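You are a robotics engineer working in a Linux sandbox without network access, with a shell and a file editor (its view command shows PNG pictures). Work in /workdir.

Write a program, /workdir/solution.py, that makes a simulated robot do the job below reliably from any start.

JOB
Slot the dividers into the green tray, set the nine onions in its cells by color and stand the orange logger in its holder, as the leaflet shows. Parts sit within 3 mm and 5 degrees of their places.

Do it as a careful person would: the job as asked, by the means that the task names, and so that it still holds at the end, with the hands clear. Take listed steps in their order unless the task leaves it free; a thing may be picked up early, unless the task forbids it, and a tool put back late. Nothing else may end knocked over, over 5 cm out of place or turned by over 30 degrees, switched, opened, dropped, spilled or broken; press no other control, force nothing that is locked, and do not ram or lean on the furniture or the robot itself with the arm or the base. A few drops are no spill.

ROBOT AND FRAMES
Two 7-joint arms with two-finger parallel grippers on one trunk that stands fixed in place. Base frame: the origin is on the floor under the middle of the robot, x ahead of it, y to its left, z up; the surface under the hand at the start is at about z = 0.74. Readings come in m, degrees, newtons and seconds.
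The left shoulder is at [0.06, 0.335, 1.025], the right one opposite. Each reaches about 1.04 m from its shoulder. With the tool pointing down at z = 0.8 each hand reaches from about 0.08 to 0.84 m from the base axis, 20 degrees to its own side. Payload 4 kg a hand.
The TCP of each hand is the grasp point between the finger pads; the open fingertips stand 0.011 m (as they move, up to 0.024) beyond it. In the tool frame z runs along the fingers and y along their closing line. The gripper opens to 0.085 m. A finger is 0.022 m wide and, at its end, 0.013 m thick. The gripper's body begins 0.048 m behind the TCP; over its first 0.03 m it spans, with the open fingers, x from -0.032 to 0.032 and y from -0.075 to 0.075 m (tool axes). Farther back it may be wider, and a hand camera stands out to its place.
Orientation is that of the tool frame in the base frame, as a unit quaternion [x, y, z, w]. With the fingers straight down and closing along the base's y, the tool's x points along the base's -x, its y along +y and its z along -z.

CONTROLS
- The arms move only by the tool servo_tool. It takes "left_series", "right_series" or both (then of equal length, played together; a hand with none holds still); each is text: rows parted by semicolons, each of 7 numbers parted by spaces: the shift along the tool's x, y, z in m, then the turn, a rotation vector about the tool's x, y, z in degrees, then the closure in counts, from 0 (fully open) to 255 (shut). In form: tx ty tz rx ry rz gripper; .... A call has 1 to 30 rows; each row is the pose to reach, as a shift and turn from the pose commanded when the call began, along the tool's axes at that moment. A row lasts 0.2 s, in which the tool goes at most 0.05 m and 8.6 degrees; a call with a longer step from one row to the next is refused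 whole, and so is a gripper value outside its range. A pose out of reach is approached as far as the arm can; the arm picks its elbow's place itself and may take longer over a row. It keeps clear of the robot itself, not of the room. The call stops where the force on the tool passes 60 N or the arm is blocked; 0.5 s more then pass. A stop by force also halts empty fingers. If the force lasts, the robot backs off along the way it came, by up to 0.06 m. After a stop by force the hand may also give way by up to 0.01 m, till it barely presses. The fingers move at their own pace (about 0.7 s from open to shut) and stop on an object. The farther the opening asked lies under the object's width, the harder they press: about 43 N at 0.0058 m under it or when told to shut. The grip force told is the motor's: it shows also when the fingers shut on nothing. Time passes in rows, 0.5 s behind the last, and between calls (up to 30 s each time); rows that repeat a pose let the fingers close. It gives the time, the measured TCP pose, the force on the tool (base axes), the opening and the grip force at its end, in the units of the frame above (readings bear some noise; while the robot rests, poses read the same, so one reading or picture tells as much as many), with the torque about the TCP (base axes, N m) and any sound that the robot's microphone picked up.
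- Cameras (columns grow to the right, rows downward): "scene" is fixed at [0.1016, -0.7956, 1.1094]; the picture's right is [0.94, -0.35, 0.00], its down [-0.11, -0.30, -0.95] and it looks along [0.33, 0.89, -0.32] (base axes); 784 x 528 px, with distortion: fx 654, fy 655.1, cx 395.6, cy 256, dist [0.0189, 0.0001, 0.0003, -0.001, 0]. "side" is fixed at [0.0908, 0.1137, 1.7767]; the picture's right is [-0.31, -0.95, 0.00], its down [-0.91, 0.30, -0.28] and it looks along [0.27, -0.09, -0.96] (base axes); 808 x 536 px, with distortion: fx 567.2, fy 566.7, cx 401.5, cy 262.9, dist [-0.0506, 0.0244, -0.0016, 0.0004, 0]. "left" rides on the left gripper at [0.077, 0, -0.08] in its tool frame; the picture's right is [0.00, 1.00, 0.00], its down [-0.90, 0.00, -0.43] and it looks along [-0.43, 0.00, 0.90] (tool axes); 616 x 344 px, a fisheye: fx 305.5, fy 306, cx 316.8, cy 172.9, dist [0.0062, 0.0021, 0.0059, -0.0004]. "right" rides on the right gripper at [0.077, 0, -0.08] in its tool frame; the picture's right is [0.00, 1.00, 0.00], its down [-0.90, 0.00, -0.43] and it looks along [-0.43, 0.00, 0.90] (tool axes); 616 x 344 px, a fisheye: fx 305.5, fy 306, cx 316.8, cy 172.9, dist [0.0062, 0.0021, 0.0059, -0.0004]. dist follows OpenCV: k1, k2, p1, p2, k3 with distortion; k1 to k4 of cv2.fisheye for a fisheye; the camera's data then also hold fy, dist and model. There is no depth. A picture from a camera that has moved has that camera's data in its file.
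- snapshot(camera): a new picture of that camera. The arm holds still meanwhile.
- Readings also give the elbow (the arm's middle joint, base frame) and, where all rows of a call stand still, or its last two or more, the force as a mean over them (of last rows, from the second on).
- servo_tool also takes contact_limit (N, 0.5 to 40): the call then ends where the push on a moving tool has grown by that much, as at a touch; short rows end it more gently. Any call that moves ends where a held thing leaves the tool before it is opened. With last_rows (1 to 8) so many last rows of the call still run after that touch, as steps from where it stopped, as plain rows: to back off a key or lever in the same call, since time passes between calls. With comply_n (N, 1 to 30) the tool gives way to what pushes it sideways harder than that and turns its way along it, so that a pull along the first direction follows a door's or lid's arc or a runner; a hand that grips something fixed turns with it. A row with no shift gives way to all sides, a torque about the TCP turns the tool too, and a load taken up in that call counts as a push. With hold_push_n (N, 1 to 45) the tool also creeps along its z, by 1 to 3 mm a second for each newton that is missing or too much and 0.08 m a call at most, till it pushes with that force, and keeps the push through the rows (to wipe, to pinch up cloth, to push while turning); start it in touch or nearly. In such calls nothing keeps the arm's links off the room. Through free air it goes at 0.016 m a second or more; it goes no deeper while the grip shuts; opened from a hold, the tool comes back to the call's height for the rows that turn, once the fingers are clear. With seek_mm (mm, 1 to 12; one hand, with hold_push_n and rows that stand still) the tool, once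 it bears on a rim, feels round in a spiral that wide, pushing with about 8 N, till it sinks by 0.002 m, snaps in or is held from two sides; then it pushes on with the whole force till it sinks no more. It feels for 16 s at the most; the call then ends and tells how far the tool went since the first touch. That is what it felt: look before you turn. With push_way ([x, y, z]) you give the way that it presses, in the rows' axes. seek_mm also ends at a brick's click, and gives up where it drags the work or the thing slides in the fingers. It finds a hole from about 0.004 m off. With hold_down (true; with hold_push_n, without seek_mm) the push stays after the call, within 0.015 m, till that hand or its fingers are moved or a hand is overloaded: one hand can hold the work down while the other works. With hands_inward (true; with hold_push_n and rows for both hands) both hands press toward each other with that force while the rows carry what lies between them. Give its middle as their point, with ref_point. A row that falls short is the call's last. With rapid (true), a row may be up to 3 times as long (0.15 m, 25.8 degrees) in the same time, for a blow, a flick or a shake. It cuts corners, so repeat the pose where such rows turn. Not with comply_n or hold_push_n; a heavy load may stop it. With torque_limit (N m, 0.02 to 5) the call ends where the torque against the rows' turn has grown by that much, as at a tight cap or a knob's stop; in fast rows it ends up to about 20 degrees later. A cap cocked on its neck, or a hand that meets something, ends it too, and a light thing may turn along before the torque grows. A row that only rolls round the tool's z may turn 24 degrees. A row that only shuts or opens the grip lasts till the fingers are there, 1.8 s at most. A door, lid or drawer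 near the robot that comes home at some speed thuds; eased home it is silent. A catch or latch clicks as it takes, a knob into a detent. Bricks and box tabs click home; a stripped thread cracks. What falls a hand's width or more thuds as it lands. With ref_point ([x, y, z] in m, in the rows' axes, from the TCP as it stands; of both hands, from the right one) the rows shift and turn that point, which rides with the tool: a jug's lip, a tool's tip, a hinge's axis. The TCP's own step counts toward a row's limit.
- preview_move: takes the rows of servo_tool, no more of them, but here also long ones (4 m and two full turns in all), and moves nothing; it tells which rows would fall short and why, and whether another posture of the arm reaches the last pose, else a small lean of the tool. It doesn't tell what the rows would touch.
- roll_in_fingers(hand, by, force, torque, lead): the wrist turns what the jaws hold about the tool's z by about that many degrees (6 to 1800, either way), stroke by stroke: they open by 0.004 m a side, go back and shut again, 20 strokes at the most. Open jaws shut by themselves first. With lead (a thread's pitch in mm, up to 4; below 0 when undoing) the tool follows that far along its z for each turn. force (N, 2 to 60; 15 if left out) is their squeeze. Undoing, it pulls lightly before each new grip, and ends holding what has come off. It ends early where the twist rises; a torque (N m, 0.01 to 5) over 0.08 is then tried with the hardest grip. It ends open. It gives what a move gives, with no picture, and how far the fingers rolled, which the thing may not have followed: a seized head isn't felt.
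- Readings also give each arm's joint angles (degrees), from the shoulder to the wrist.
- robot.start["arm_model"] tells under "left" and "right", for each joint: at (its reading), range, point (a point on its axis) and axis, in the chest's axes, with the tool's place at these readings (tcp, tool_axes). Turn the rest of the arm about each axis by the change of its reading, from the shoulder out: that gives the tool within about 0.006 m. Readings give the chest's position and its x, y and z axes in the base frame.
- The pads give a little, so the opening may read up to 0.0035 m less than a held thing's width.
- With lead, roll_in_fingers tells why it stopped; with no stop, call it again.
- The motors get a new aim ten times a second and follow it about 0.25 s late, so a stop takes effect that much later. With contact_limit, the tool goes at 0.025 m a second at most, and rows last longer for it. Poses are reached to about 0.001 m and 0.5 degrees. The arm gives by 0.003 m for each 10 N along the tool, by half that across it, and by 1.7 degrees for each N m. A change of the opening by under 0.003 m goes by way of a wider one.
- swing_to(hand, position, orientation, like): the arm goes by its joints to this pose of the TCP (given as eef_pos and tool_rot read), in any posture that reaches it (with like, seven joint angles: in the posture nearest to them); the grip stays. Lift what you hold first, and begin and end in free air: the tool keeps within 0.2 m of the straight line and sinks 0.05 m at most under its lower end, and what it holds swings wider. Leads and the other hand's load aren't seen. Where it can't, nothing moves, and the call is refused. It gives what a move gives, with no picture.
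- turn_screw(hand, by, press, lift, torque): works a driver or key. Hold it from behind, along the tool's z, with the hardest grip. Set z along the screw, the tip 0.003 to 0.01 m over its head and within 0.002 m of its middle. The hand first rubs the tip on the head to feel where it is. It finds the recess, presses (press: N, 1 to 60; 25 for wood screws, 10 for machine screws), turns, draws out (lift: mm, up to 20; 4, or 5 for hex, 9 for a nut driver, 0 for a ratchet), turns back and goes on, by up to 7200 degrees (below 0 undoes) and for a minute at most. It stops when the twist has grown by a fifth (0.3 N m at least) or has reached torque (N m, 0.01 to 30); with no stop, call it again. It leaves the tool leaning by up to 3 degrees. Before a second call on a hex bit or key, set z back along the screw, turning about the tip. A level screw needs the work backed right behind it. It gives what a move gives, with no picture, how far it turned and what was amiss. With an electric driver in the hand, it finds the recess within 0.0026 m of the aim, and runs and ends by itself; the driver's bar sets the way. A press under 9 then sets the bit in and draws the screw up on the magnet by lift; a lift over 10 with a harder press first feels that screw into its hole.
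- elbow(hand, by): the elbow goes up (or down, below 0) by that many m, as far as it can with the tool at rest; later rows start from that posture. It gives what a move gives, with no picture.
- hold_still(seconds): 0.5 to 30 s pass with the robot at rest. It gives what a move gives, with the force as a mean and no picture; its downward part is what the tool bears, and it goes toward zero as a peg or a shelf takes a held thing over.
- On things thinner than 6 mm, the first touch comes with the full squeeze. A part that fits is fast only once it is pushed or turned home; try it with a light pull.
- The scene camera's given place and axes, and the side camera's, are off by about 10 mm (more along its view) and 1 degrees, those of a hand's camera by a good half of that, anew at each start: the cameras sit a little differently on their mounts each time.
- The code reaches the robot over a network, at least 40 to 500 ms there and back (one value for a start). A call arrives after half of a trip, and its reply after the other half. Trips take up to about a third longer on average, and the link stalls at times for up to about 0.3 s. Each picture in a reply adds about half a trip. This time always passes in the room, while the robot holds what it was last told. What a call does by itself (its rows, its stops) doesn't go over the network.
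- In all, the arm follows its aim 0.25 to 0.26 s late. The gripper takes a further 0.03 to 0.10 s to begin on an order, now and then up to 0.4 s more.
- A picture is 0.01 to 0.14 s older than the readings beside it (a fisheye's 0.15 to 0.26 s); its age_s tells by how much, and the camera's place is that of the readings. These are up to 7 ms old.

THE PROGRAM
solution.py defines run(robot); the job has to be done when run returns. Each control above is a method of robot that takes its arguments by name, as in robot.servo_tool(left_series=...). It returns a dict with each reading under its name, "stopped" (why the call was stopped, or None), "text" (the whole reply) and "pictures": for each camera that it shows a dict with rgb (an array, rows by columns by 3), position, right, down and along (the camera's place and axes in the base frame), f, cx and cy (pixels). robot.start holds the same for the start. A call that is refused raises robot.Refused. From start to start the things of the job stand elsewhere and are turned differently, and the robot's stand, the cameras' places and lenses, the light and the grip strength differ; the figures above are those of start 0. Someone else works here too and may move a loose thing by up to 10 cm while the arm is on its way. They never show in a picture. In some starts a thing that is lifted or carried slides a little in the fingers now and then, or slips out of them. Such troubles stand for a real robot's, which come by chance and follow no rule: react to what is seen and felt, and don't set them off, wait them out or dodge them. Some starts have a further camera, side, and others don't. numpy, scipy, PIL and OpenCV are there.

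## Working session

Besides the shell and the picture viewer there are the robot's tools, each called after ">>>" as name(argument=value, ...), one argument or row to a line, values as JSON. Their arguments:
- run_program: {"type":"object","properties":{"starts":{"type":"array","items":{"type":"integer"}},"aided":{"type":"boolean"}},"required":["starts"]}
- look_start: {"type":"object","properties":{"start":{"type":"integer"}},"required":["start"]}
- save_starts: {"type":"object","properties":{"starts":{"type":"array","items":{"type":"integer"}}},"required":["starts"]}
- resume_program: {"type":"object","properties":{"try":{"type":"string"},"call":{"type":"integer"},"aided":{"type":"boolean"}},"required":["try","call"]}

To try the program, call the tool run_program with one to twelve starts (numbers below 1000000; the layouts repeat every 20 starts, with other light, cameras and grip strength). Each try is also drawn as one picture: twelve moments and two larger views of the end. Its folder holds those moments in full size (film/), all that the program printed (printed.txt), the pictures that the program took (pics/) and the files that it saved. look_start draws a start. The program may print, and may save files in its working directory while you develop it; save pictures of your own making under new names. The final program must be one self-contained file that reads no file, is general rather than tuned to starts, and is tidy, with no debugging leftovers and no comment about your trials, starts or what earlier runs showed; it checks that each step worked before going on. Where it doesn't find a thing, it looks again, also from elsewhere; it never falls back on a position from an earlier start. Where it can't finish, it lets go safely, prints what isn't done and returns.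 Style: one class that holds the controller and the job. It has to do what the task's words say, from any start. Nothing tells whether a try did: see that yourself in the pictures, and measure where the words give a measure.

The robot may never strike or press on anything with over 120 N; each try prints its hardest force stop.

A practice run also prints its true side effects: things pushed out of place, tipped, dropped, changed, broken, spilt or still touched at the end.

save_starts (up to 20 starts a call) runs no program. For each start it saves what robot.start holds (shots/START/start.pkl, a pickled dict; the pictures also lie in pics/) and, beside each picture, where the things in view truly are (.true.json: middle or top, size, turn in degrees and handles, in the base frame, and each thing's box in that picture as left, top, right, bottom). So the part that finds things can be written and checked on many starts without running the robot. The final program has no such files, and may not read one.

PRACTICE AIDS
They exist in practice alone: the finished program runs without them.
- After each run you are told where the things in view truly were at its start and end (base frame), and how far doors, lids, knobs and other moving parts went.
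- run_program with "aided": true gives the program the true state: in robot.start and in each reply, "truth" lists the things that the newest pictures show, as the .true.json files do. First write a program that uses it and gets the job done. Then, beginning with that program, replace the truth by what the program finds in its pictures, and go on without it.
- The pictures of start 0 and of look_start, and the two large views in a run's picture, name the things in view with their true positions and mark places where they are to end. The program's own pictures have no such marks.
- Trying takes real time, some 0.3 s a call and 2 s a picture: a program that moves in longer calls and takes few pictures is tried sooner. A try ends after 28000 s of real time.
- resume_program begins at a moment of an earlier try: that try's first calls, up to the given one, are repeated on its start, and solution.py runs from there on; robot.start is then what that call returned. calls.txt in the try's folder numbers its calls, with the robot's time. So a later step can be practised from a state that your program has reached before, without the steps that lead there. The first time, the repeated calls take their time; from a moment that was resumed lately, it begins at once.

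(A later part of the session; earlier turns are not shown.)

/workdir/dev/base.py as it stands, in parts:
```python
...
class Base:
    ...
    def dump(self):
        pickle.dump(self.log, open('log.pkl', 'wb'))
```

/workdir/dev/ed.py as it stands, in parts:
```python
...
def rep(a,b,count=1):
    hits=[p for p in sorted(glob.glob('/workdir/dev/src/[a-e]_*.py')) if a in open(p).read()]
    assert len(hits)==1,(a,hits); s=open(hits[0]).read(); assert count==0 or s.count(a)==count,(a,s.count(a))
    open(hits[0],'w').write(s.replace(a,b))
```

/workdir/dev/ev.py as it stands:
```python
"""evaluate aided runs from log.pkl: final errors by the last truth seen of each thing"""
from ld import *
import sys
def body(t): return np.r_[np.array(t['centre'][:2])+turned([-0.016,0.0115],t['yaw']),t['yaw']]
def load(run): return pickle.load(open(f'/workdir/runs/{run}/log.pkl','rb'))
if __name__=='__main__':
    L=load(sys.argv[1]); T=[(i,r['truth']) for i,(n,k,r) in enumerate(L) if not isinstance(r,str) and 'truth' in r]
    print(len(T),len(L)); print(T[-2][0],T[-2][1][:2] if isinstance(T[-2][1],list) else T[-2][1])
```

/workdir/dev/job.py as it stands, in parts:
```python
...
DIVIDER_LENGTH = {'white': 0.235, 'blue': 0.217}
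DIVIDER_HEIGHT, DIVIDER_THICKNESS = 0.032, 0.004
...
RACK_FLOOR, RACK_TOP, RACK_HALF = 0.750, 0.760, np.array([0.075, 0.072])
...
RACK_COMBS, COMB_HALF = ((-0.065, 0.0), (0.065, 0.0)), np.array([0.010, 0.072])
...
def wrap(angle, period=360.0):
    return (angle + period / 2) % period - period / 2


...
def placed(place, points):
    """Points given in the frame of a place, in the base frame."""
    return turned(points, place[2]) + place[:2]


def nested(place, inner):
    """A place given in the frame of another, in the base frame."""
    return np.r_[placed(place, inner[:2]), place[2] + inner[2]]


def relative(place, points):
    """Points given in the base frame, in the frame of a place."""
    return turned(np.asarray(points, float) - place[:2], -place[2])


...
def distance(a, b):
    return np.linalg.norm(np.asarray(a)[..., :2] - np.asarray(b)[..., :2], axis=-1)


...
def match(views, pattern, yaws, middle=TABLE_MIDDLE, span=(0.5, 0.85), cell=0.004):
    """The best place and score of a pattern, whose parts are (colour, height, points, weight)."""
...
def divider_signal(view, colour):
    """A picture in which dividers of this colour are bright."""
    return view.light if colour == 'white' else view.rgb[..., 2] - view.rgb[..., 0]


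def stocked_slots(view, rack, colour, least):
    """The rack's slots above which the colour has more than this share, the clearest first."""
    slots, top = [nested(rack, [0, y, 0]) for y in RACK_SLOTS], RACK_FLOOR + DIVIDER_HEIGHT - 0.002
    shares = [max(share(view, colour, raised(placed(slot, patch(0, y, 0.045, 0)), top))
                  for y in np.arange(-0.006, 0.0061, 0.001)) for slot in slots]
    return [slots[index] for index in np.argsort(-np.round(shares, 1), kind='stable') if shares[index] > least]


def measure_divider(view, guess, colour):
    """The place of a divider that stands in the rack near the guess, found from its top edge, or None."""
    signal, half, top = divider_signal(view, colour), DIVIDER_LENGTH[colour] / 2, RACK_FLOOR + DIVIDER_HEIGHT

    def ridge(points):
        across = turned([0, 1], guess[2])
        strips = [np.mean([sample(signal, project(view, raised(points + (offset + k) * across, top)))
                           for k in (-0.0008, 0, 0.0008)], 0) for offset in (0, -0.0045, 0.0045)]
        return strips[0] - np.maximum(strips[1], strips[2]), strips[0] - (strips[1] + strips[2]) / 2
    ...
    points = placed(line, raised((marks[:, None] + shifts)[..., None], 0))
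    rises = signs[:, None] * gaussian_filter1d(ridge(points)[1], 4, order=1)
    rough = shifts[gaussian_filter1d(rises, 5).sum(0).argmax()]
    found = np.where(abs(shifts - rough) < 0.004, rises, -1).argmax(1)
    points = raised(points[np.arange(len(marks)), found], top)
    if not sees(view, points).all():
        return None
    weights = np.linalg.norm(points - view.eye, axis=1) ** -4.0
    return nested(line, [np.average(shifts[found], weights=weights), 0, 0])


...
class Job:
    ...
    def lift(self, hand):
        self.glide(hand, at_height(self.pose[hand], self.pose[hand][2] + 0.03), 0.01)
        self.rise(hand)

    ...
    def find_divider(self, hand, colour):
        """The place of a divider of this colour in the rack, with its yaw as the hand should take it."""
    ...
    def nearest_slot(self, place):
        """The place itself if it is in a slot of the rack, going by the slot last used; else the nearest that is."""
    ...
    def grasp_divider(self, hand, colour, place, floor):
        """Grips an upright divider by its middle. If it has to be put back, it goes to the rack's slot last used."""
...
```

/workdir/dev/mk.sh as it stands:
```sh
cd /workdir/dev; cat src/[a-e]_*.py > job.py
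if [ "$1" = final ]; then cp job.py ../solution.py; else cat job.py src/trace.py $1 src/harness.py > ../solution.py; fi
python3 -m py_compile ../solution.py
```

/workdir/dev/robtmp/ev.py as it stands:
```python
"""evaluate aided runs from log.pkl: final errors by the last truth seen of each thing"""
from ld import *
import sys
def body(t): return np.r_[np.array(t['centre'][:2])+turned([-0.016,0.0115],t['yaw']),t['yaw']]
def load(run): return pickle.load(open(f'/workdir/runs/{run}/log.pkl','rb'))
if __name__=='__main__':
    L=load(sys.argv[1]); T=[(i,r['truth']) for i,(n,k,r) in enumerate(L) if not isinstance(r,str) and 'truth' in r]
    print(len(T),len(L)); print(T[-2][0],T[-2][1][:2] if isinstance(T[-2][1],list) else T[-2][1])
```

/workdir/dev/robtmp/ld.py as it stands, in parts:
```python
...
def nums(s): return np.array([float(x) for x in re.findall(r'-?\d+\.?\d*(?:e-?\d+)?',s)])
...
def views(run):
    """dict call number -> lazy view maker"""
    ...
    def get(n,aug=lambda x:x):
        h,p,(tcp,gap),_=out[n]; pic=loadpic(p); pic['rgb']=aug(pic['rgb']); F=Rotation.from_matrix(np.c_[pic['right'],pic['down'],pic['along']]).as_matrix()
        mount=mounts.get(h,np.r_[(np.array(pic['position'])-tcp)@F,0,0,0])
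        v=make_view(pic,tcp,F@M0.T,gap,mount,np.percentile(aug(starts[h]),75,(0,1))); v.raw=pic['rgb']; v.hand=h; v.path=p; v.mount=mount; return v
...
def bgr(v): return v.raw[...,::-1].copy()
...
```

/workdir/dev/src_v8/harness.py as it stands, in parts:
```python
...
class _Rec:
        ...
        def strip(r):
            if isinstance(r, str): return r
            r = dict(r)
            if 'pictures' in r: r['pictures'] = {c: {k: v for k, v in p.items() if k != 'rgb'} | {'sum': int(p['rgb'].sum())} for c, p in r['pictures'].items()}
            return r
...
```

```bash
cd /workdir/runs; n=$(grep -n "### drop" 051_start720/trace.txt | tail -1 | cut -d: -f1); tail -n +$((n+90)) 051_start720/trace.txt | sed 's/ M \[[^]]*\]//; s/ J \[[^]]*\]//' | cut -c1-170 | head -130
```

```text
      = measure_divider(view, [  0.362    0.3178 165.    ], white) -> [  0.3598   0.3171 166.6039]
    < find_divider [  0.3598   0.3171 166.6039]
    > nearest_slot([  0.3598   0.3171 166.6039])
    < nearest_slot [  0.3615   0.323  164.0833]
    > grasp_divider(left, white, [  0.3598   0.3171 166.6039], 0.75)
      > grasp(left, [  0.3598   0.3171   0.784  166.6039   0.    ], white divider, [0.3598 0.3171 0.75  ], 0.004, 0.016)
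        #170 l t352 [0.4058, 0.3057, 0.9098] F [-0.03, 0.09, -0.11] gap 0.0203 
        #171 l t354 [0.3594, 0.317, 0.8798] F [0.0, 0.8, -0.9] gap 0.0203 
        #172 l t356 [0.3591, 0.317, 0.8237] F [0.4, 1.6, -0.2] gap 0.0203 
        #173 l t358 [0.3603, 0.317, 0.784] F [0.0, -0.5, -0.1] gap 0.0203 
        #174 l t360 [0.3603, 0.317, 0.784] F [-0.07, 0.16, 0.06] gap 0.004 
    #175 l t362 [0.3603, 0.317, 0.8138] F [0.1, -0.2, -1.1] gap 0.004 
    #176 l t364 [0.36, 0.3174, 0.8804] F [-0.3, 0.6, -0.4] gap 0.004 
    > put_back(left)
      > lower(left, [  0.3615   0.323    0.784  164.0833   0.    ])
        #177 l t366 [0.3614, 0.3235, 0.8798] F [0.5, 0.0, -0.6] gap 0.004 
        #178 l t367 [0.3612, 0.3228, 0.8437] F [-0.3, 0.0, -0.5] gap 0.004 
        #179 l t373 [0.3612, 0.3232, 0.7841] F [-0.6, 0.1, 0.3] gap 0.004 STOP row 25 (left hand): the force on the tool changed by as much as 
      < lower True
      #180 l t374 [0.3611, 0.3232, 0.7841] F [-0.59, -0.06, 0.13] gap 0.0079 
      #181 l t375 [0.3613, 0.3232, 0.7842] F [0.0, -0.2, 0.1] gap 0.0079 
      #182 l t376 [0.36, 0.3193, 0.7839] F [0.9, -0.2, 0.0] gap 0.0079 
      #183 l t378 [0.3627, 0.3259, 0.7842] F [1.0, -0.4, 0.5] gap 0.0079 
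      #184 l t379 [0.3623, 0.3225, 0.7843] F [-0.4, 0.2, 0.0] gap 0.0079 
      > release(left, 0.016)
        #185 l t380 [0.3621, 0.3225, 0.784] F [0.08, -0.19, -0.23] gap 0.02 
        #186 r hold_still t381 [0.3492, -0.5636, 0.9633] F [-0.29, -0.08, -0.24] gap 0.0605 
        #187 l t383 [0.3617, 0.3227, 0.819] F [0.1, -0.1, 0.9] gap 0.02 
    #188 l t386 [0.3611, 0.3227, 0.88] F [0.9, 0.3, -1.2] gap 0.02 
    > find_divider(left, white)
      #189 l t387 [0.3612, 0.3226, 0.8799] F [0.01, -0.09, -0.12] gap 0.0852 
      #190 l t389 [0.3983, 0.3642, 0.9101] F [1.2, -0.1, 0.2] gap 0.0852 
      #191 snap left
      = search_rack([view]) -> [  0.376   0.37  -15.   ]
      #192 l t392 [0.4061, 0.3054, 0.9102] F [0.0, 0.6, 0.1] gap 0.0852 
      #193 snap left
      = measure_divider(view, [  0.362    0.3178 165.    ], white) -> [  0.3605   0.3237 163.6252]
    < find_divider [  0.3605   0.3237 163.6252]
    > nearest_slot([  0.3605   0.3237 163.6252])
    < nearest_slot [  0.3605   0.3237 163.6252]
    > grasp_divider(left, white, [  0.3605   0.3237 163.6252], 0.75)
      > grasp(left, [  0.3605   0.3237   0.784  163.6252   0.    ], white divider, [0.3605 0.3237 0.75  ], 0.004, 0.016)
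        #194 l t394 [0.4061, 0.3057, 0.9103] F [0.06, -0.02, -0.1] gap 0.02 
        #195 l t396 [0.3603, 0.3236, 0.8802] F [-0.7, -0.7, -0.1] gap 0.02 
        #196 l t398 [0.3606, 0.3241, 0.8244] F [0.1, 0.8, -0.3] gap 0.02 
        #197 l t401 [0.3603, 0.3237, 0.7837] F [0.0, -0.7, 0.6] gap 0.02 
        #198 l t402 [0.3605, 0.3239, 0.7838] F [0.08, 0.2, 0.33] gap 0.0041 
    #199 l t404 [0.3601, 0.3241, 0.8141] F [-0.2, 0.2, 0.3] gap 0.0041 
    #200 l t406 [0.3614, 0.3237, 0.88] F [-0.3, 0.0, -1.1] gap 0.0041 
  > find_tray(left, 0.0, [ 0.    -0.037], 0.1175)
    #201 l t410 [0.4223, 0.0465, 0.9103] F [0.0, 0.4, 0.7] gap 0.0041 
    #202 snap left
    = fit_tray([view], [ 0.386   0.0887 88.5491]) -> [[ 0.3862  0.0889 88.5684], None]
  > slot_in(left, [ 0.4231  0.088  88.5684], 0.1175)
    #203 l t412 [0.4241, 0.0888, 0.842] F [-0.3, -0.3, -0.5] gap 0.0041 
    #204 l t414 [0.4231, 0.0889, 0.8214] F [0.1, 0.2, -1.6] gap 0.0041 
    #205 l t420 [0.4236, 0.0857, 0.7989] F [-0.4, 2.1, 3.8] gap 0.0041 
    #206 l t423 [0.4237, 0.0861, 0.7838] F [-1.0, 0.6, 1.7] gap 0.0041 STOP row 11 (left hand): the force on the tool changed by as much as 
  < slot_in True
  > release(left, 0.012)
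    #207 l t424 [0.4231, 0.087, 0.7838] F [0.05, -0.06, 0.24] gap 0.0161 
    #208 r hold_still t425 [0.3492, -0.5637, 0.9633] F [0.05, 0.22, 0.03] gap 0.0605 
    #209 l t427 [0.424, 0.0861, 0.8184] F [-0.3, 0.2, -0.5] gap 0.0161 
  #210 l t429 [0.4235, 0.0859, 0.8181] F [0.17, 0.02, 0.26] gap 0.0853 
  > find_tray(left, 90.0)
    #211 l t431 [0.4236, 0.0856, 0.8792] F [0.7, 0.9, 0.1] gap 0.0853 
    #212 l t435 [0.3092, 0.09, 0.9093] F [0.0, -0.7, -1.4] gap 0.0853 
    #213 snap left
    = fit_tray([view], [ 0.3862  0.0889 88.5684]) -> [[ 0.3862  0.0891 88.5069], None]
  #214 l t437 [0.467, 0.0863, 0.9093] F [0.2, 0.7, -0.3] gap 0.0853 
  #215 snap left
  = divider_miss(view, [ 0.4232  0.0881 88.5069], white) -> 0.0264
  > press_divider(left, [ 0.4232  0.0881 88.5069], 0.075)
    #216 l t439 [0.4668, 0.0863, 0.9096] F [-0.08, -0.05, 0.01] gap 0.0002 
    #217 l t443 [0.421, 0.013, 0.8787] F [0.2, -0.4, -0.5] gap 0.0002 
    #218 l t448 [0.4218, 0.0132, 0.8283] F [-0.1, -0.3, 2.6] gap 0.0002 STOP row 20 (left hand): the force on the tool changed by as much as 
    #219 l t449 [0.4205, 0.0123, 0.8796] F [0.1, 0.5, 0.0] gap 0.0002 
    #220 l t451 [0.4242, 0.1636, 0.8804] F [0.6, -0.5, -0.5] gap 0.0002 
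    #221 l t458 [0.4262, 0.1632, 0.8069] F [-0.1, 0.8, 1.7] gap 0.0002 STOP row 28 (left hand): the force on the tool changed by as much as 
    #222 l t460 [0.425, 0.1629, 0.8799] F [1.2, -0.1, -0.3] gap 0.0002 
    #223 l t462 [0.4249, 0.163, 0.8797] F [-0.02, -0.08, 0.18] gap 0.0851 
  < press_divider 0.0273
  > grasp_divider(left, white, [ 0.4232  0.0881 88.5069], 0.745)
    > grasp(left, [ 0.4232  0.0881  0.779  88.5069  0.    ], white divider, [0.4232 0.0881 0.745 ], 0.004, 0.016)
      #224 l t463 [0.4249, 0.1629, 0.8797] F [-0.08, -0.11, -0.04] gap 0.0195 
      #225 l t465 [0.4222, 0.0878, 0.8789] F [1.3, 1.0, -0.3] gap 0.0195 
      #226 l t467 [0.4216, 0.0873, 0.8183] F [0.1, 0.4, 0.1] gap 0.0195 
      #227 l t469 [0.4218, 0.0883, 0.7785] F [-0.5, 0.8, 0.0] gap 0.0195 
      #228 l t471 [0.4219, 0.0883, 0.7786] F [0.09, -0.32, 0.11] gap 0.0039 
  > put_back(left)
    > lower(left, [  0.3605   0.3237   0.784  163.6252   0.    ])
      #229 l t473 [0.4222, 0.0879, 0.8795] F [1.0, -0.1, -0.5] gap 0.0039 
      #230 l t477 [0.3603, 0.3233, 0.8797] F [-0.3, 0.1, -0.7] gap 0.0039 
      #231 l t478 [0.36, 0.3231, 0.8448] F [0.2, -0.5, -0.9] gap 0.0039 
      #232 l t484 [0.3592, 0.3241, 0.7876] F [-1.5, -0.4, 0.8] gap 0.0039 STOP row 23 (left hand): the force on the tool changed by as much as 
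    < lower True
    #233 l t485 [0.3594, 0.324, 0.7877] F [0.04, -0.25, 0.01] gap 0.0078 
    #234 l t486 [0.3613, 0.3245, 0.7841] F [-0.1, -0.2, -1.1] gap 0.0078 
    #235 l t487 [0.3603, 0.3196, 0.7842] F [-0.1, 0.1, -1.0] gap 0.0078 
    #236 l t489 [0.3619, 0.3271, 0.7841] F [0.5, 0.2, -0.1] gap 0.0078 
    #237 l t490 [0.3607, 0.3236, 0.7842] F [-0.7, 0.2, -0.3] gap 0.0078 
    > release(left, 0.016)
      #238 l t491 [0.3608, 0.3236, 0.7842] F [0.0, 0.02, -0.08] gap 0.0199 
      #239 r hold_still t493 [0.3492, -0.5637, 0.9633] F [-0.06, -0.27, -0.06] gap 0.0605 
      #240 l t495 [0.3611, 0.3231, 0.8197] F [0.5, -0.1, -0.4] gap 0.0199 
! fill_slot RuntimeError('a white divider is not home in its slot')
#241 l t497 [0.3606, 0.3231, 0.8803] F [1.3, 0.7, -0.1] gap 0.0199 
> fill_slot(white, [0.0, -0.037, 0.0])
  #242 l t498 [0.3606, 0.3231, 0.8801] F [-0.03, -0.17, 0.11] gap 0.0853 
  > find_tray(left, 90.0)
    #243 l t501 [0.3093, 0.0902, 0.9106] F [0.0, 1.0, 0.4] gap 0.0853 
    #244 snap left
    = fit_tray([view], [ 0.3862  0.0891 88.5069]) -> [[ 0.3861  0.0888 88.4819], None]
  #245 l t503 [0.4668, 0.0874, 0.9091] F [0.7, 0.1, 0.1] gap 0.0853 
  #246 snap left
  = divider_miss(view, [ 0.4231  0.0878 88.4819], white) -> inf
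  > retrieve_divider(left, white)
    > find_stray(left, white)
      #247 l t504 [0.4665, 0.0872, 0.9093] F [-0.35, 0.18, -0.23] gap 0.0853 
      #248 l t507 [0.4039, 0.3103, 0.9098] F [0.1, 0.0, 0.3] gap 0.0853 
      #249 snap left
      = measure_divider(view, [  0.3605   0.3237 163.6252], white) -> [  0.3631   0.3242 163.396 ]
  > take_divider(left, white)
    > find_divider(left, white)
      #250 l t508 [0.404, 0.3101, 0.9098] F [0.06, -0.01, -0.03] gap 0.0853 
      #251 l t510 [0.3983, 0.3639, 0.9101] F [-0.1, 0.9, -0.2] gap 0.0853 
      #252 snap left
      = search_rack([view]) -> [  0.376   0.37  -15.   ]
      #253 l t513 [0.4062, 0.3058, 0.9096] F [-0.4, 0.6, 0.3] gap 0.0853 
      #254 snap left
```

```bash
cd /workdir/dev; sh mk.sh final; cat > t78.py <<'E'
from ev import *
import job,inspect
src=inspect.getsource(job.measure_divider).replace('def measure_divider(view, guess, colour)','def md(view, guess, colour, floor)').replace('RACK_FLOOR + DIVIDER_HEIGHT','floor + DIVIDER_HEIGHT')
src=src.replace("return nested(line, [np.average(shifts[found], weights=weights), 0, 0])","return nested(line, [np.average(shifts[found], weights=weights), 0, 0]), np.polyfit(marks,shifts[found],1)[0]")
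exec(src)
rows=[]
for d in sorted(glob.glob('/workdir/runs/0[2-5]*')):
    run=os.path.basename(d)
    if not os.path.exists(d+'/log.pkl') or not os.path.exists(d+'/trace.txt'): continue
    try: out,get=views(run); L=load(run)
    except Exception as e: continue
    for n,(h,p,_,s) in out.items():
        if not s.startswith('= measure_divider') or 'None' in s: continue
        colour='white' if 'white' in s else 'blue'; guess=nums(s.split('->')[0])[:3]; got=nums(s.split('->')[1])
        r=L[n][2]; T=[t for t in r.get('truth',[]) if t['name']==colour+' divider' and distance(t['centre'],got)<0.02] if not isinstance(r,str) else []
        v=get(n); res=[md(v,guess,colour,f) for f in (RACK_FLOOR,RACK_TOP)]
        rows.append((run,n,colour,(T[0]['centre'][2],T[0]['tilt']) if T else None,[np.nan if x is None else x[1] for x in res],[np.nan if x is None or not T else 1e3*relative(x[0],T[0]['centre'][:2])[0] for x in res]))
pickle.dump(rows,open('sc.pkl','wb'))
for c in ('white','blue'):
    ok=np.array([r[4] for r in rows if r[2]==c and r[3] and abs(r[3][0]-0.766)<0.0011]); print(c,'seated',len(ok),np.nanpercentile(ok,[0,2,50,98,100],axis=0).T.round(3))
    un=np.array([r[4] for r in rows if r[2]==c and not r[3]]); print(c,'no truth',len(un),np.nanpercentile(un,[0,2,50,98,100],axis=0).T.round(3))
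for r in rows:
    if (r[3] and abs(r[3][0]-0.766)>0.0011) or abs(r[4][0])>0.015: print(r[:4],np.round(r[4],3),np.round(r[5],1))
E
time OMP_NUM_THREADS=1 python3 t78.py
```

```text
white seated 154 [[-0.009 -0.009 -0.003  0.001  0.003]
 [-0.054 -0.053 -0.05  -0.046 -0.045]]
white no truth 28 [[-0.041 -0.036 -0.002  0.002  0.004]
 [-0.052 -0.052 -0.049  0.01   0.035]]
blue seated 108 [[-0.006 -0.005 -0.002  0.002  0.003]
 [-0.019 -0.018 -0.003  0.018  0.018]]
blue no truth 26 [[-0.004 -0.004 -0.001  0.001  0.002]
 [-0.019 -0.019 -0.001  0.018  0.018]]
('027_start700', 92, 'white', (0.776, 0)) [0.017 0.005] [-4.9 -0.6]
('027_start700', 188, 'blue', (0.771, 5)) [0.018 0.015] [0.2 0.1]
('027_start702', 92, 'white', (0.775, 12)) [ 0.034 -0.012] [-3.9  1.7]
('027_start702', 153, 'white', (0.772, 5)) [-0.029 -0.01 ] [-4.6 -0.8]
('027_start702', 195, 'white', (0.772, 5)) [-0.026 -0.052] [-5.3  0.9]
('027_start702', 233, 'white', (0.772, 5)) [-0.029 -0.056] [-4.7  1.9]
('027_start702', 267, 'white', (0.772, 5)) [-0.027 -0.053] [-4.3  0.6]
('027_start702', 305, 'white', (0.771, 5)) [-0.029 -0.055] [-4.4  2.3]
('027_start703', 243, 'blue', (0.772, 5)) [-0.007 -0.004] [0.7 0.8]
('027_start703', 300, 'blue', (0.772, 5)) [-0.006  0.021] [1.7 0.9]
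('027_start703', 361, 'blue', (0.771, 5)) [-0.007 -0.016] [0.9 1.4]
('027_start704', 92, 'white', (0.772, 5)) [-0.031 -0.055] [-5.3  1.4]
('027_start705', 91, 'white', (0.776, 0)) [0.05 0.  ] [-5.3  0.4]
('027_start705', 500, 'blue', (0.776, 0)) [-0.015  0.002] [ 0.1 -0.2]
('027_start705', 665, 'blue', (0.776, 0)) [-0.018  0.003] [ 0.4 -0.1]
('028_start701', 162, 'white', (0.776, 0)) [ 0.049 -0.004] [-5.5 -0.5]
('028_start701', 326, 'blue', (0.772, 5)) [-0.022  0.008] [-1.2 -2. ]
('028_start702', 89, 'white', (0.772, 5)) [0.055 0.019] [-1.6  3.2]
('028_start703', 63, 'white', (0.771, 5)) [0.056 0.018] [-1.7  2.7]
('028_start703', 236, 'blue', (0.772, 5)) [-0.017  0.013] [ 0.  -1.3]
('028_start704', 89, 'white', (0.772, 5)) [-0.032 -0.053] [-5.2  1.6]
('028_start704', 173, 'blue', (0.772, 5)) [-0.007  0.019] [1.1 0.1]
('028_start706', 91, 'white', (0.771, 5)) [-0.027 -0.054] [-4.4  0.5]
('028_start706', 175, 'blue', (0.771, 5)) [-0.005  0.019] [1.3 0.6]
('029_start702', 92, 'white', (0.771, 5)) [0.054 0.02 ] [-2.7  3.5]
('029_start708', 237, 'blue', (0.772, 5)) [0.006 0.02 ] [0.6 0.4]
('029_start708', 312, 'blue', (0.776, 0)) [ 0.003 -0.001] [-0.9 -0.8]
('029_start709', 149, 'white', (0.776, 0)) [ 0.046 -0.004] [-5.6  0.2]
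('031_start712', 166, 'white', (0.776, 0)) [ 0.044 -0.005] [-6.1 -0.6]
('032_start710', 136, 'white', (0.776, 0)) [ 0.045 -0.004] [-6.4 -1. ]
('032_start710', 141, 'white', (0.776, 0)) [ 0.049 -0.001] [-6.2 -0.7]
('032_start711', 694, 'blue', (0.776, 0)) [-0.016 -0.003] [0.7 0.3]
('033_start715', 69, 'white', None) [-0.041 -0.011] [nan nan]
('033_start715', 98, 'white', None) [-0.032  0.035] [nan nan]
('033_start715', 115, 'white', (0.772, 5)) [-0.043 -0.067] [-3.7  2.7]
('035_start716', 160, 'white', (0.776, 0)) [ 0.046 -0.003] [-4.8  0.5]
('035_start716', 165, 'white', (0.776, 0)) [ 0.046 -0.003] [-4.4  0.7]
('035_start716', 327, 'blue', (0.772, 5)) [-0.019 -0.011] [ 0.3 -0.1]
('035_start716', 374, 'blue', (0.776, 0)) [ 0.018 -0.005] [-0.7 -0. ]
('035_start716', 427, 'blue', (0.776, 0)) [ 0.002 -0.001] [-0.4 -0.1]
('035_start716', 432, 'blue', (0.776, 0)) [ 0.007 -0.005] [0.3 0.4]
('035_start716', 485, 'blue', (0.776, 0)) [-0.009 -0.004] [-0.2 -0.3]
('035_start716', 490, 'blue', (0.776, 0)) [ 0.018 -0.002] [-0.7 -0.6]
('035_start716', 513, 'blue', (0.776, 0)) [-0.013 -0.004] [ 0.9 -0.3]
('035_start717', 61, 'white', (0.776, 0)) [ 0.048 -0.003] [-6.1 -0.3]
('035_start718', 363, 'blue', (0.776, 0)) [ 0.018 -0.002] [-1.3  0.1]
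('035_start718', 368, 'blue', (0.776, 0)) [ 0.018 -0.002] [-1.2  0.1]
('036_start717', 61, 'white', (0.776, 0)) [ 0.046 -0.006] [-6.2 -0.4]
('036_start717', 66, 'white', (0.776, 0)) [ 0.049 -0.004] [-5.8 -0.4]
('036_start717', 137, 'white', (0.776, 0)) [0.052 0.001] [-6.4 -0.6]
('036_start717', 142, 'white', (0.776, 0)) [ 0.048 -0.004] [-6.5 -0.6]
('036_start719', 61, 'white', (0.776, 0)) [ 0.046 -0.005] [-5.1  0.1]
('036_start720', 167, 'white', (0.776, 0)) [0.05  0.006] [-5.1  0.3]
('036_start720', 172, 'white', (0.776, 0)) [0.049 0.001] [-5.1  0.5]
('036_start720', 333, 'blue', (0.776, 0)) [0.002 0.   ] [-0.5 -0.1]
('036_start720', 338, 'blue', (0.776, 0)) [0.004 0.   ] [-0.3  0.3]
('050_start717', 62, 'white', (0.776, 0)) [ 0.052 -0.001] [-6.  -0.2]
('051_start717', 62, 'white', (0.776, 0)) [ 0.045 -0.007] [-6.4 -0.7]
('051_start717', 67, 'white', (0.776, 0)) [ 0.044 -0.009] [-6.4 -0.7]
('051_start717', 143, 'white', (0.776, 0)) [ 0.049 -0.004] [-5.7  0.2]
('051_start717', 148, 'white', (0.776, 0)) [ 0.052 -0.001] [-5.8 -0.1]
('051_start718', 234, 'blue', (0.776, 0)) [-0.008  0.001] [0.2 0. ]
('051_start718', 239, 'blue', (0.776, 0)) [-0.016 -0.002] [0.3 0.1]
('051_start720', 141, 'white', (0.776, 0)) [0.049 0.   ] [-5.1  0.4]
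('051_start720', 164, 'white', (0.776, 0)) [0.051 0.001] [-5.2 -0. ]
('051_start720', 169, 'white', (0.776, 0)) [0.051 0.002] [-5.2  0.1]
('051_start720', 193, 'white', (0.776, 0)) [0.051 0.   ] [-5.5 -0.1]
('051_start720', 249, 'white', (0.776, 0)) [ 0.045 -0.005] [-5.   0.2]
('051_start720', 254, 'white', (0.776, 0)) [ 0.046 -0.005] [-5.2  0.2]
('051_start720', 310, 'white', (0.776, 0)) [ 0.042 -0.008] [-5.2  0.1]
('051_start720', 315, 'white', (0.776, 0)) [ 0.048 -0.002] [-4.9  0.4]
real	4m28.087s
user	3m51.146s
sys	0m35.664s
```

```bash
cd /workdir/dev; grep -n "measure_divider" src/*.py; cat > t79.py <<'E'
from ev import *
import job,inspect
from multiprocessing import Pool
src=inspect.getsource(job.measure_divider).replace('def measure_divider(view, guess, colour)','def md(view, guess, colour, floor)').replace('RACK_FLOOR + DIVIDER_HEIGHT','floor + DIVIDER_HEIGHT')
src=src.replace("return nested(line, [np.average(shifts[found], weights=weights), 0, 0])","return nested(line, [np.average(shifts[found], weights=weights), 0, 0]), np.polyfit(marks,shifts[np.where(abs(shifts - rough) < 0.016, rises, -1).argmax(1)],1)[0]")
exec(src)
old=pickle.load(open('sc.pkl','rb'))
def work(run):
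    out,get=views(run); res=[]
    for r in old:
        if r[0]!=run: continue
        n,colour=r[1:3]; guess=nums(out[n][3].split('->')[0])[:3]; v=get(n)
        res.append((*r[:4],[np.nan if x is None else x[1] for x in (md(v,guess,colour,f) for f in (RACK_FLOOR,RACK_TOP))]))
    return res
with Pool(2) as p: rows=sum(p.map(work,sorted({r[0] for r in old})),[])
pickle.dump(rows,open('sc2.pkl','wb'))
for c in ('white','blue'):
    for name,f in (('seated',lambda t:t and abs(t[0]-0.766)<0.0011),('no truth',lambda t:not t),('on top',lambda t:t and t[0]>0.7745)):
        a=np.array([r[4] for r in rows if r[2]==c and f(r[3])]); print(c,name,len(a),np.nanpercentile(a,[0,3,50,97,100],axis=0).T.round(3).tolist())
    print(c,'half',[np.round(r[4],3).tolist() for r in rows if r[2]==c and r[3] and 0.7671<r[3][0]<0.7745])
E
time OMP_NUM_THREADS=1 python3 t79.py
```

```text
src/b_vision.py:278:def measure_divider(view, guess, colour):
src/e_job.py:130:                place = measure_divider(view, slot, colour)
src/e_job.py:191:        if measure_divider(view, slot, colour) is not None:
src/trace.py:1:TRACE_F = ['search_tray', 'search_rack', 'search_leaflet', 'fit_leaflet', 'fit_tray', 'measure_divider', 'search_stray_divider', 'fit_stray_divider', 'divider_miss', 'find_onions', 'find_upright_loggers', 'find_fallen_loggers']
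white seated 154 [[-0.009, -0.008, -0.003, 0.001, 0.003], [-0.059, -0.057, -0.051, -0.047, -0.045]]
white no truth 28 [[-0.069, -0.039, -0.002, 0.002, 0.004], [-0.116, -0.087, -0.05, -0.046, -0.046]]
white on top 31 [[-0.092, -0.088, 0.048, 0.054, 0.054], [-0.134, -0.021, -0.003, 0.006, 0.006]]
white half [[-0.029, -0.075], [-0.026, -0.071], [-0.029, -0.075], [-0.027, -0.075], [-0.029, -0.075], [-0.031, -0.077], [0.071, 0.019], [0.068, 0.018], [-0.032, -0.077], [-0.027, -0.074], [0.07, 0.02], [-0.043, -0.088]]
blue seated 108 [[-0.006, -0.005, -0.002, 0.002, 0.003], [-0.054, -0.053, -0.05, -0.046, -0.044]]
blue no truth 26 [[-0.004, -0.004, -0.001, 0.001, 0.002], [-0.053, -0.052, -0.049, -0.045, -0.045]]
blue on top 16 [[0.044, 0.044, 0.049, 0.053, 0.053], [-0.005, -0.005, -0.002, 0.002, 0.003]]
blue half [[0.067, 0.015], [-0.007, -0.055], [-0.006, -0.053], [-0.007, -0.056], [-0.022, -0.073], [-0.017, -0.065], [0.072, 0.02], [0.07, 0.019], [0.074, 0.02], [-0.019, -0.065]]
real	2m27.219s
user	3m55.262s
sys	0m39.842s
```

```bash
cd /workdir/dev; cat > e29.py <<'E'
from ed import rep
rep('''def measure_divider(view, guess, colour):
    """The place of a divider that stands in the rack near the guess, found from its top edge, or None."""
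    signal, half, top = divider_signal(view, colour), DIVIDER_LENGTH[colour] / 2, RACK_FLOOR + DIVIDER_HEIGHT
''', '''def measure_divider(view, guess, colour, floor):
    """The place of a divider near the guess, from its top edge, and whether its size fits this floor; or None."""
    signal, half, top = divider_signal(view, colour), DIVIDER_LENGTH[colour] / 2, floor + DIVIDER_HEIGHT
''')
rep("""    found = np.where(abs(shifts - rough) < 0.004, rises, -1).argmax(1)
""", """    found, strongest = (np.where(abs(shifts - rough) < reach, rises, -1).argmax(1) for reach in (0.004, 0.016))
""")
rep("""    return nested(line, [np.average(shifts[found], weights=weights), 0, 0])
""", """    return SimpleNamespace(place=nested(line, [np.average(shifts[found], weights=weights), 0, 0]), floor=floor,
                           level=abs(np.polyfit(marks, shifts[strongest], 1)[0]) < 0.013)
""")
rep('''        """The place of a divider of this colour in the rack, with its yaw as the hand should take it."""''',
    '''        """A divider of this colour in the rack or on top of its combs, with its yaw as the hand should take it."""''')
rep("""                place = measure_divider(view, slot, colour)
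                if place is not None:
""", """                fits = [measure_divider(view, slot, colour, floor) for floor in (RACK_FLOOR, RACK_TOP)]
                if any(fits):
""")
rep("""                    self.rack = rack
                    return place
""", """                    self.rack = rack
                    return max(filter(None, fits), key=lambda fit: fit.level)
""")
rep('''        """The place itself if it is in a slot of the rack, going by the slot last used; else the nearest that is."""''',
    '''        """The rack's slot nearest to the place, going by the slot last used."""''')
rep("""        slot[2] = place[2] + wrap(slot[2] - place[2], 180)
        return place if distance(placed(place, RACK_COMBS), placed(slot, RACK_COMBS)).max() < 0.003 else slot
""", """        return np.r_[slot[:2], place[2] + wrap(slot[2] - place[2], 180)]
""")
rep("""            place = self.find_divider(hand, colour)
            self.rack_slot = self.nearest_slot(place)
            self.grasp_divider(hand, colour, place, RACK_FLOOR)
            self.lift(hand)
            if self.rack_slot is place:
                return
""", """            fit = self.find_divider(hand, colour)
            slot = self.nearest_slot(fit.place)
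            seated = fit.level and fit.floor == RACK_FLOOR and abs(slot[2] - fit.place[2]) < RACK_PLAY
            self.rack_slot = fit.place if seated else slot
            self.grasp_divider(hand, colour, fit.place, fit.floor)
            self.lift(hand)
            if seated or (fit.level and fit.floor == RACK_TOP):
                return
""")
rep("""        if measure_divider(view, slot, colour) is not None:
""", """        if measure_divider(view, slot, colour, RACK_FLOOR):
""")
rep("""RACK_PITCH = 0.036
""", """# How far the rack's slots are apart, and how far a divider in one may seem turned against another.
RACK_PITCH, RACK_PLAY = 0.036, 1.5
""")
E
python3 e29.py; sh mk.sh final; awk 'length>120' job.py; python3 unused.py
cat > t80.py <<'E'
from ld import *
old=pickle.load(open('sc2.pkl','rb')); D=[];H=[]
for run in sorted({r[0] for r in old}):
    lines=open(f'/workdir/runs/{run}/trace.txt').read().splitlines(); yaw={}
    for i,l in enumerate(lines):
        m=re.match(r'\s*#(\d+) snap',l)
        if m and lines[i+1].strip().startswith('= measure_divider') and 'None' not in lines[i+1]: yaw[int(m[1])]=nums(lines[i+1].split('->')[1])[2]
    last=None
    for r in old:
        if r[0]!=run or not r[3]: continue
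        y=yaw[r[1]]
        if abs(r[3][0]-0.766)<0.0011:
            if last is not None: D.append(abs(wrap(y-last,180)))
            last=y
        elif r[3][0]<0.7745 and last is not None: H.append((r[2],round(r[4][0],3),round(abs(wrap(y-last,180)),1)))
print(len(D),np.sort(D)[-15:].round(2),np.median(D)); print(H)
E
python3 t80.py
```

```text
unused method __init__
unused global run
206 [ 0.46  0.48  0.48  0.69  0.69  0.69  0.69  1.15  1.4   2.29  4.17  5.08  7.17  9.44 20.31] 0.2290999999999883
[('blue', np.float64(0.067), np.float64(2.8)), ('white', np.float64(-0.029), np.float64(3.9)), ('white', np.float64(-0.026), np.float64(3.9)), ('white', np.float64(-0.029), np.float64(4.1)), ('white', np.float64(-0.027), np.float64(3.9)), ('white', np.float64(-0.029), np.float64(4.4)), ('blue', np.float64(-0.007), np.float64(5.1)), ('blue', np.float64(-0.006), np.float64(5.1)), ('blue', np.float64(-0.007), np.float64(4.8)), ('white', np.float64(-0.031), np.float64(3.7)), ('blue', np.float64(-0.022), np.float64(4.4)), ('white', np.float64(0.071), np.float64(4.1)), ('white', np.float64(0.068), np.float64(3.4)), ('blue', np.float64(-0.017), np.float64(3.7)), ('white', np.float64(-0.032), np.float64(2.5)), ('blue', np.float64(0.072), np.float64(3.9)), ('white', np.float64(-0.027), np.float64(3.9)), ('blue', np.float64(0.07), np.float64(4.2)), ('white', np.float64(0.07), np.float64(3.9)), ('blue', np.float64(0.074), np.float64(3.9)), ('white', np.float64(-0.043), np.float64(1.6)), ('blue', np.float64(-0.019), np.float64(3.9))]
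```

```bash
cd /workdir/dev; sh mk.sh x7.py
```

```text
(no output)
```

>>> run_program(
  starts=[720,717,716],
  aided=true,
)

```text
start 720: the program ran to its end; ended at 486 s after 237 calls; force stops 0; side effects: none; picture: runs/052_start720/film.png
truly, at the start (base frame, m): trial tray middle [0.398, 0.107, 0.758], turned 88.0 degrees; white divider middle [0.374, 0.356, 0.766], turned -16.0 degrees; blue divider middle [0.393, 0.426, 0.766], turned -16.0 degrees; white divider middle [0.364, 0.322, 0.766], turned -16.0 degrees; blue divider middle [0.383, 0.391, 0.766], turned -16.0 degrees; humidity logger middle [0.528, 0.33, 0.769], turned 43.0 degrees; small white onion middle [0.386, -0.232, 0.761], turned -94.0 degrees; small brown onion middle [0.49, -0.328, 0.762], turned -83.0 degrees; small red onion middle [0.292, -0.09, 0.761], turned -109.0 degrees; small brown onion middle [0.496, -0.097, 0.762], turned -11.0 degrees; small red onion middle [0.267, -0.35, 0.761], turned -101.0 degrees; small white onion middle [0.502, -0.182, 0.761], turned 119.0 degrees; small red onion middle [0.392, -0.312, 0.761], turned -81.0 degrees; small white onion middle [0.386, -0.109, 0.761], turned 173.0 degrees; small brown onion middle [0.278, -0.202, 0.762], turned 48.0 degrees; wooden comb stand middle [0.379, 0.374, 0.75], turned -106.0 degrees
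truly, at the end (base frame, m): trial tray middle [0.4, 0.103, 0.758], turned 88.0 degrees; white divider middle [0.351, 0.089, 0.761], turned -92.0 degrees; blue divider middle [0.389, 0.128, 0.761], turned -2.0 degrees; white divider middle [0.425, 0.086, 0.761], turned -92.0 degrees; blue divider middle [0.384, 0.391, 0.766], turned -16.0 degrees; humidity logger middle [0.528, 0.33, 0.769], turned 43.0 degrees; small white onion middle [0.386, -0.232, 0.761], turned -94.0 degrees; small brown onion middle [0.49, -0.328, 0.762], turned -83.0 degrees; small red onion middle [0.292, -0.09, 0.761], turned -109.0 degrees; small brown onion middle [0.496, -0.097, 0.762], turned -11.0 degrees; small red onion middle [0.267, -0.35, 0.761], turned -101.0 degrees; small white onion middle [0.502, -0.182, 0.761], turned 119.0 degrees; small red onion middle [0.392, -0.312, 0.761], turned -81.0 degrees; small white onion middle [0.386, -0.109, 0.761], turned 173.0 degrees; small brown onion middle [0.278, -0.202, 0.762], turned 48.0 degrees; air nozzle middle [0.369, 0.621, 0.763], turned 180.0 degrees
truly, parts that move: brown mailer left inner wall turns from 90 (shut) to 0 (open) degrees: 0 at the start, 0 to 0 on the way, 0 at the end
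drop white 0.10 [(-1, -17, 0.762, 0, 90)]
drop white 0.03 [(1, -59, 0.776, 0, 0)]
drop blue -0.01 []
swings 0 [] [[-44.0, 15.0, -6.0, 107.0, 2.0, 59.0, -2.0], [-33.0, 14.0, 7.0, 108.0, -2.0, 59.0, 3.0]]
calls 238 secs 467 fails []

start 717: the program ran to its end; ended at 550 s after 246 calls; force stops 0; side effects: none; picture: runs/052_start717/film.png
truly, at the start (base frame, m): trial tray middle [0.45, 0.075, 0.758], turned -91.0 degrees; white divider middle [0.484, 0.305, 0.766], turned 6.0 degrees; blue divider middle [0.476, 0.376, 0.766], turned 6.0 degrees; white divider middle [0.488, 0.269, 0.766], turned 6.0 degrees; blue divider middle [0.48, 0.34, 0.766], turned 6.0 degrees; humidity logger middle [0.627, 0.196, 0.769], turned -143.0 degrees; small white onion middle [0.474, -0.236, 0.761], turned -122.0 degrees; small brown onion middle [0.564, -0.295, 0.762], turned -104.0 degrees; small red onion middle [0.383, -0.118, 0.761], turned 157.0 degrees; small brown onion middle [0.589, -0.116, 0.762], turned -13.0 degrees; small red onion middle [0.367, -0.298, 0.761], turned -99.0 degrees; small white onion middle [0.642, -0.21, 0.761], turned 172.0 degrees; small red onion middle [0.447, -0.374, 0.761], turned -83.0 degrees; small white onion middle [0.509, -0.112, 0.761], turned 157.0 degrees; small brown onion middle [0.381, -0.208, 0.762], turned -55.0 degrees; wooden comb stand middle [0.482, 0.323, 0.75], turned -84.0 degrees
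truly, at the end (base frame, m): trial tray middle [0.452, 0.071, 0.758], turned -91.0 degrees; white divider middle [0.5, 0.086, 0.761], turned -91.0 degrees; blue divider middle [0.462, 0.046, 0.761], turned -1.0 degrees; white divider middle [0.426, 0.087, 0.761], turned -91.0 degrees; blue divider middle [0.48, 0.341, 0.766], turned 6.0 degrees; humidity logger middle [0.627, 0.196, 0.769], turned -143.0 degrees; small white onion middle [0.474, -0.236, 0.761], turned -122.0 degrees; small brown onion middle [0.564, -0.295, 0.762], turned -104.0 degrees; small red onion middle [0.383, -0.118, 0.761], turned 157.0 degrees; small brown onion middle [0.589, -0.116, 0.762], turned -13.0 degrees; small red onion middle [0.367, -0.298, 0.761], turned -99.0 degrees; small white onion middle [0.642, -0.21, 0.761], turned 172.0 degrees; small red onion middle [0.447, -0.374, 0.761], turned -83.0 degrees; small white onion middle [0.509, -0.112, 0.761], turned 157.0 degrees; small brown onion middle [0.381, -0.208, 0.762], turned -55.0 degrees; driver module middle [0.414, 0.621, 0.764], turned -90.0 degrees
truly, parts that move: brown mailer left inner wall turns from 90 (shut) to 0 (open) degrees: 0 at the start, 0 to 0 on the way, 0 at the end
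drop white -0.02 [(5, -49, 0.776, 0, 0)]
while spoiling: no white divider was found in the rack
drop blue 0.02 [(1, 66, 0.762, -3, 90)]
swings 1 [] [[-55.0, 16.0, -20.0, 106.0, 7.0, 59.0, -6.0], [-48.0, 15.0, -11.0, 108.0, 3.0, 58.0, -3.0]]
calls 247 secs 503 fails ["'no white divider was found in the rack')"]

start 716: the program ran to its end; ended at 561 s after 270 calls; force stops 0; side effects: none; picture: runs/052_start716/film.png
truly, at the start (base frame, m): trial tray middle [0.504, 0.124, 0.758], turned -1.0 degrees; white divider middle [0.452, 0.355, 0.766], turned -13.0 degrees; blue divider middle [0.468, 0.425, 0.766], turned -13.0 degrees; white divider middle [0.444, 0.32, 0.766], turned -13.0 degrees; blue divider middle [0.46, 0.39, 0.766], turned -13.0 degrees; humidity logger middle [0.598, 0.311, 0.769], turned -174.0 degrees; small white onion middle [0.461, -0.154, 0.761], turned -177.0 degrees; small brown onion middle [0.528, -0.319, 0.762], turned -88.0 degrees; small red onion middle [0.36, -0.053, 0.761], turned 141.0 degrees; small brown onion middle [0.565, -0.118, 0.762], turned 4.0 degrees; small red onion middle [0.336, -0.285, 0.761], turned 92.0 degrees; small white onion middle [0.539, -0.197, 0.761], turned -124.0 degrees; small red onion middle [0.449, -0.31, 0.761], turned 51.0 degrees; small white onion middle [0.529, -0.051, 0.761], turned 1.0 degrees; small brown onion middle [0.36, -0.202, 0.762], turned 50.0 degrees; wooden comb stand middle [0.456, 0.373, 0.75], turned -103.0 degrees
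truly, at the end (base frame, m): trial tray middle [0.507, 0.123, 0.758], turned -1.0 degrees; white divider middle [0.491, 0.096, 0.761], turned -1.0 degrees; blue divider middle [0.531, 0.133, 0.761], turned -91.0 degrees; white divider middle [0.491, 0.17, 0.761], turned -1.0 degrees; blue divider middle [0.461, 0.392, 0.766], turned -13.0 degrees; humidity logger middle [0.601, 0.313, 0.769], turned -174.0 degrees; small white onion middle [0.461, -0.154, 0.761], turned -177.0 degrees; small brown onion middle [0.528, -0.319, 0.762], turned -88.0 degrees; small red onion middle [0.36, -0.053, 0.761], turned 141.0 degrees; small brown onion middle [0.565, -0.118, 0.762], turned 4.0 degrees; small red onion middle [0.336, -0.285, 0.761], turned 92.0 degrees; small white onion middle [0.539, -0.197, 0.761], turned -124.0 degrees; small red onion middle [0.449, -0.31, 0.761], turned 51.0 degrees; small white onion middle [0.529, -0.051, 0.761], turned 1.0 degrees; small brown onion middle [0.36, -0.202, 0.762], turned 50.0 degrees; driver module middle [0.364, 0.621, 0.764], turned -90.0 degrees
truly, parts that move: brown mailer left inner wall turns from 90 (shut) to 0 (open) degrees: 0 at the start, 0 to 0 on the way, 0 at the end
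drop white 0.24 [(17, -88, 0.756, 6, 0)]
drop white 0.02 [(2, -25, 0.776, 0, 0)]
drop blue 0.13 [(22, -2, 0.762, -1, 90), (5, 19, 0.766, -1, 9)]
swings 1 [] [[-34.0, 14.0, 6.0, 107.0, -2.0, 59.0, 3.0], [-47.0, 14.0, -10.0, 107.0, 3.0, 59.0, -3.0]]
calls 271 secs 544 fails []
```

```bash
cd /workdir/dev; sh mk.sh final; cp -r src src_v9; cp job.py job_v9.py; f=../runs/052_start717/trace.txt; n=$(grep -n "no white divider" $f | head -1 | cut -d: -f1); sed -n "$((n-22)),$((n+34))p" $f | grep -v "^ *#[0-9]* [lr] " | cut -c1-190; cat > t81.py <<'E'
from ev import *
run='052_start717'; out,get=views(run); L=load(run)
lines=open(f'/workdir/runs/{run}/trace.txt').read().splitlines()
i=next(i for i,l in enumerate(lines) if 'no white divider' in l)
ns=[int(re.match(r'\s*#(\d+) snap',l)[1]) for l in lines[:i] if ' snap ' in l]
ks=[next(n for n in ns if 'measure_divider' in out[n][3]),ns[-3]]
for n in ns[ns.index(ks[0]):]: print(n,[(t['name'][0],t['centre'],t['tilt']) for t in L[n][2]['truth'] if 'white divider' in t['name']])
cv2.imwrite('/workdir/view/s717b.png',np.hstack([bgr(get(n)) for n in ks]))
E
OMP_NUM_THREADS=1 python3 t81.py
```

```text
    #99 snap left
    = search_rack([view]) -> [0.476 0.322 6.   ]
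    #101 snap left
    = measure_divider(view, [  0.4779   0.3041 186.    ], white, 0.75) -> None
    = measure_divider(view, [  0.4779   0.3041 186.    ], white, 0.76) -> None
    #103 snap left
    = measure_divider(view, [  0.4816   0.2683 186.    ], white, 0.75) -> None
    = measure_divider(view, [  0.4816   0.2683 186.    ], white, 0.76) -> None
    #105 snap left
    = search_rack([view]) -> [0.476 0.322 6.   ]
    #107 snap left
    = measure_divider(view, [  0.4779   0.3041 186.    ], white, 0.75) -> None
    = measure_divider(view, [  0.4779   0.3041 186.    ], white, 0.76) -> None
    #109 snap left
    = measure_divider(view, [  0.4816   0.2683 186.    ], white, 0.75) -> None
    = measure_divider(view, [  0.4816   0.2683 186.    ], white, 0.76) -> None
  ! find_divider RuntimeError('no white divider was found in the rack')
! take_divider RuntimeError('no white divider was found in the rack')
> fill_slot(white, [0.0, -0.037, 0.0])
  > find_tray(left, 270.0)
    #112 snap left
    = fit_tray([view], [  0.4611   0.089  268.2643]) -> [[  0.4609   0.0892 268.3231], None]
  #114 snap left
  = divider_miss(view, [  0.4239   0.0903 268.3231], white) -> inf
  > retrieve_divider(left, white)
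    > find_stray(left, white)
      #117 snap left
      = measure_divider(view, [  0.4837   0.3047 185.7708], white, 0.75) -> None
      > nearest_slot([0.4779 0.3041 6.    ])
      < nearest_slot [0.4779 0.3041 5.7708]
      > nearest_slot([0.4816 0.2683 6.    ])
      < nearest_slot [0.4816 0.2683 5.7708]
      > nearest_slot([0.4741 0.3399 6.    ])
      < nearest_slot [0.4741 0.3399 5.7708]
      > nearest_slot([0.4704 0.3757 6.    ])
      < nearest_slot [0.4704 0.3757 5.7708]
      #119 snap left
      = search_stray_divider([view], white, True, [0.4814 0.2831], array, [0.74, 0.76, 0.777]) -> [0.4854 0.2891 0.764  6.     0.    ]
      > examine_stray(left, white, [0.4854 0.2891 0.764  6.     0.    ], True)
        #121 snap left
        #123 snap left
        = search_stray_divider([view, view], white, True, [0.4854 0.2891], array, [0.74   0.7453 0.7506 0.7559 0.7611 0.7664 0.7717 0.777 ]) -> [  0.4854   0.2891   0.7651 185.       0.    ]
        = fit_stray_divider([view, view], [  0.4854   0.2891   0.7651 185.       0.    ], white, 0.032) -> [  0.4847   0.2893   0.7641 185.3409  -0.0195]
40 [('w', [0.484, 0.305, 0.766], 0), ('w', [0.488, 0.269, 0.766], 0)]
55 [('w', [0.484, 0.305, 0.766], 0), ('w', [0.486, 0.274, 0.776], 0)]
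58 [('w', [0.484, 0.305, 0.766], 0), ('w', [0.486, 0.274, 0.776], 0)]
60 [('w', [0.484, 0.305, 0.766], 0), ('w', [0.486, 0.274, 0.776], 0)]
63 [('w', [0.484, 0.305, 0.766], 0), ('w', [0.486, 0.274, 0.776], 0)]
66 [('w', [0.484, 0.305, 0.766], 0), ('w', [0.486, 0.274, 0.776], 0)]
68 [('w', [0.484, 0.305, 0.766], 0), ('w', [0.486, 0.274, 0.776], 0)]
77 [('w', [0.498, 0.047, 0.893], 0), ('w', [0.485, 0.289, 0.762], 90)]
88 [('w', [0.498, 0.088, 0.761], 0), ('w', [0.485, 0.289, 0.762], 90)]
90 [('w', [0.498, 0.088, 0.761], 0), ('w', [0.485, 0.289, 0.762], 90)]
93 [('w', [0.498, 0.088, 0.761], 0), ('w', [0.485, 0.289, 0.762], 90)]
95 [('w', [0.498, 0.088, 0.761], 0), ('w', [0.485, 0.289, 0.762], 90)]
97 [('w', [0.498, 0.088, 0.761], 0), ('w', [0.485, 0.289, 0.762], 90)]
99 [('w', [0.498, 0.088, 0.761], 0), ('w', [0.485, 0.289, 0.762], 90)]
101 [('w', [0.498, 0.088, 0.761], 0), ('w', [0.485, 0.289, 0.762], 90)]
103 [('w', [0.498, 0.088, 0.761], 0), ('w', [0.485, 0.289, 0.762], 90)]
105 [('w', [0.498, 0.088, 0.761], 0), ('w', [0.485, 0.289, 0.762], 90)]
107 [('w', [0.498, 0.088, 0.761], 0), ('w', [0.485, 0.289, 0.762], 90)]
109 [('w', [0.498, 0.088, 0.761], 0), ('w', [0.485, 0.289, 0.762], 90)]
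```

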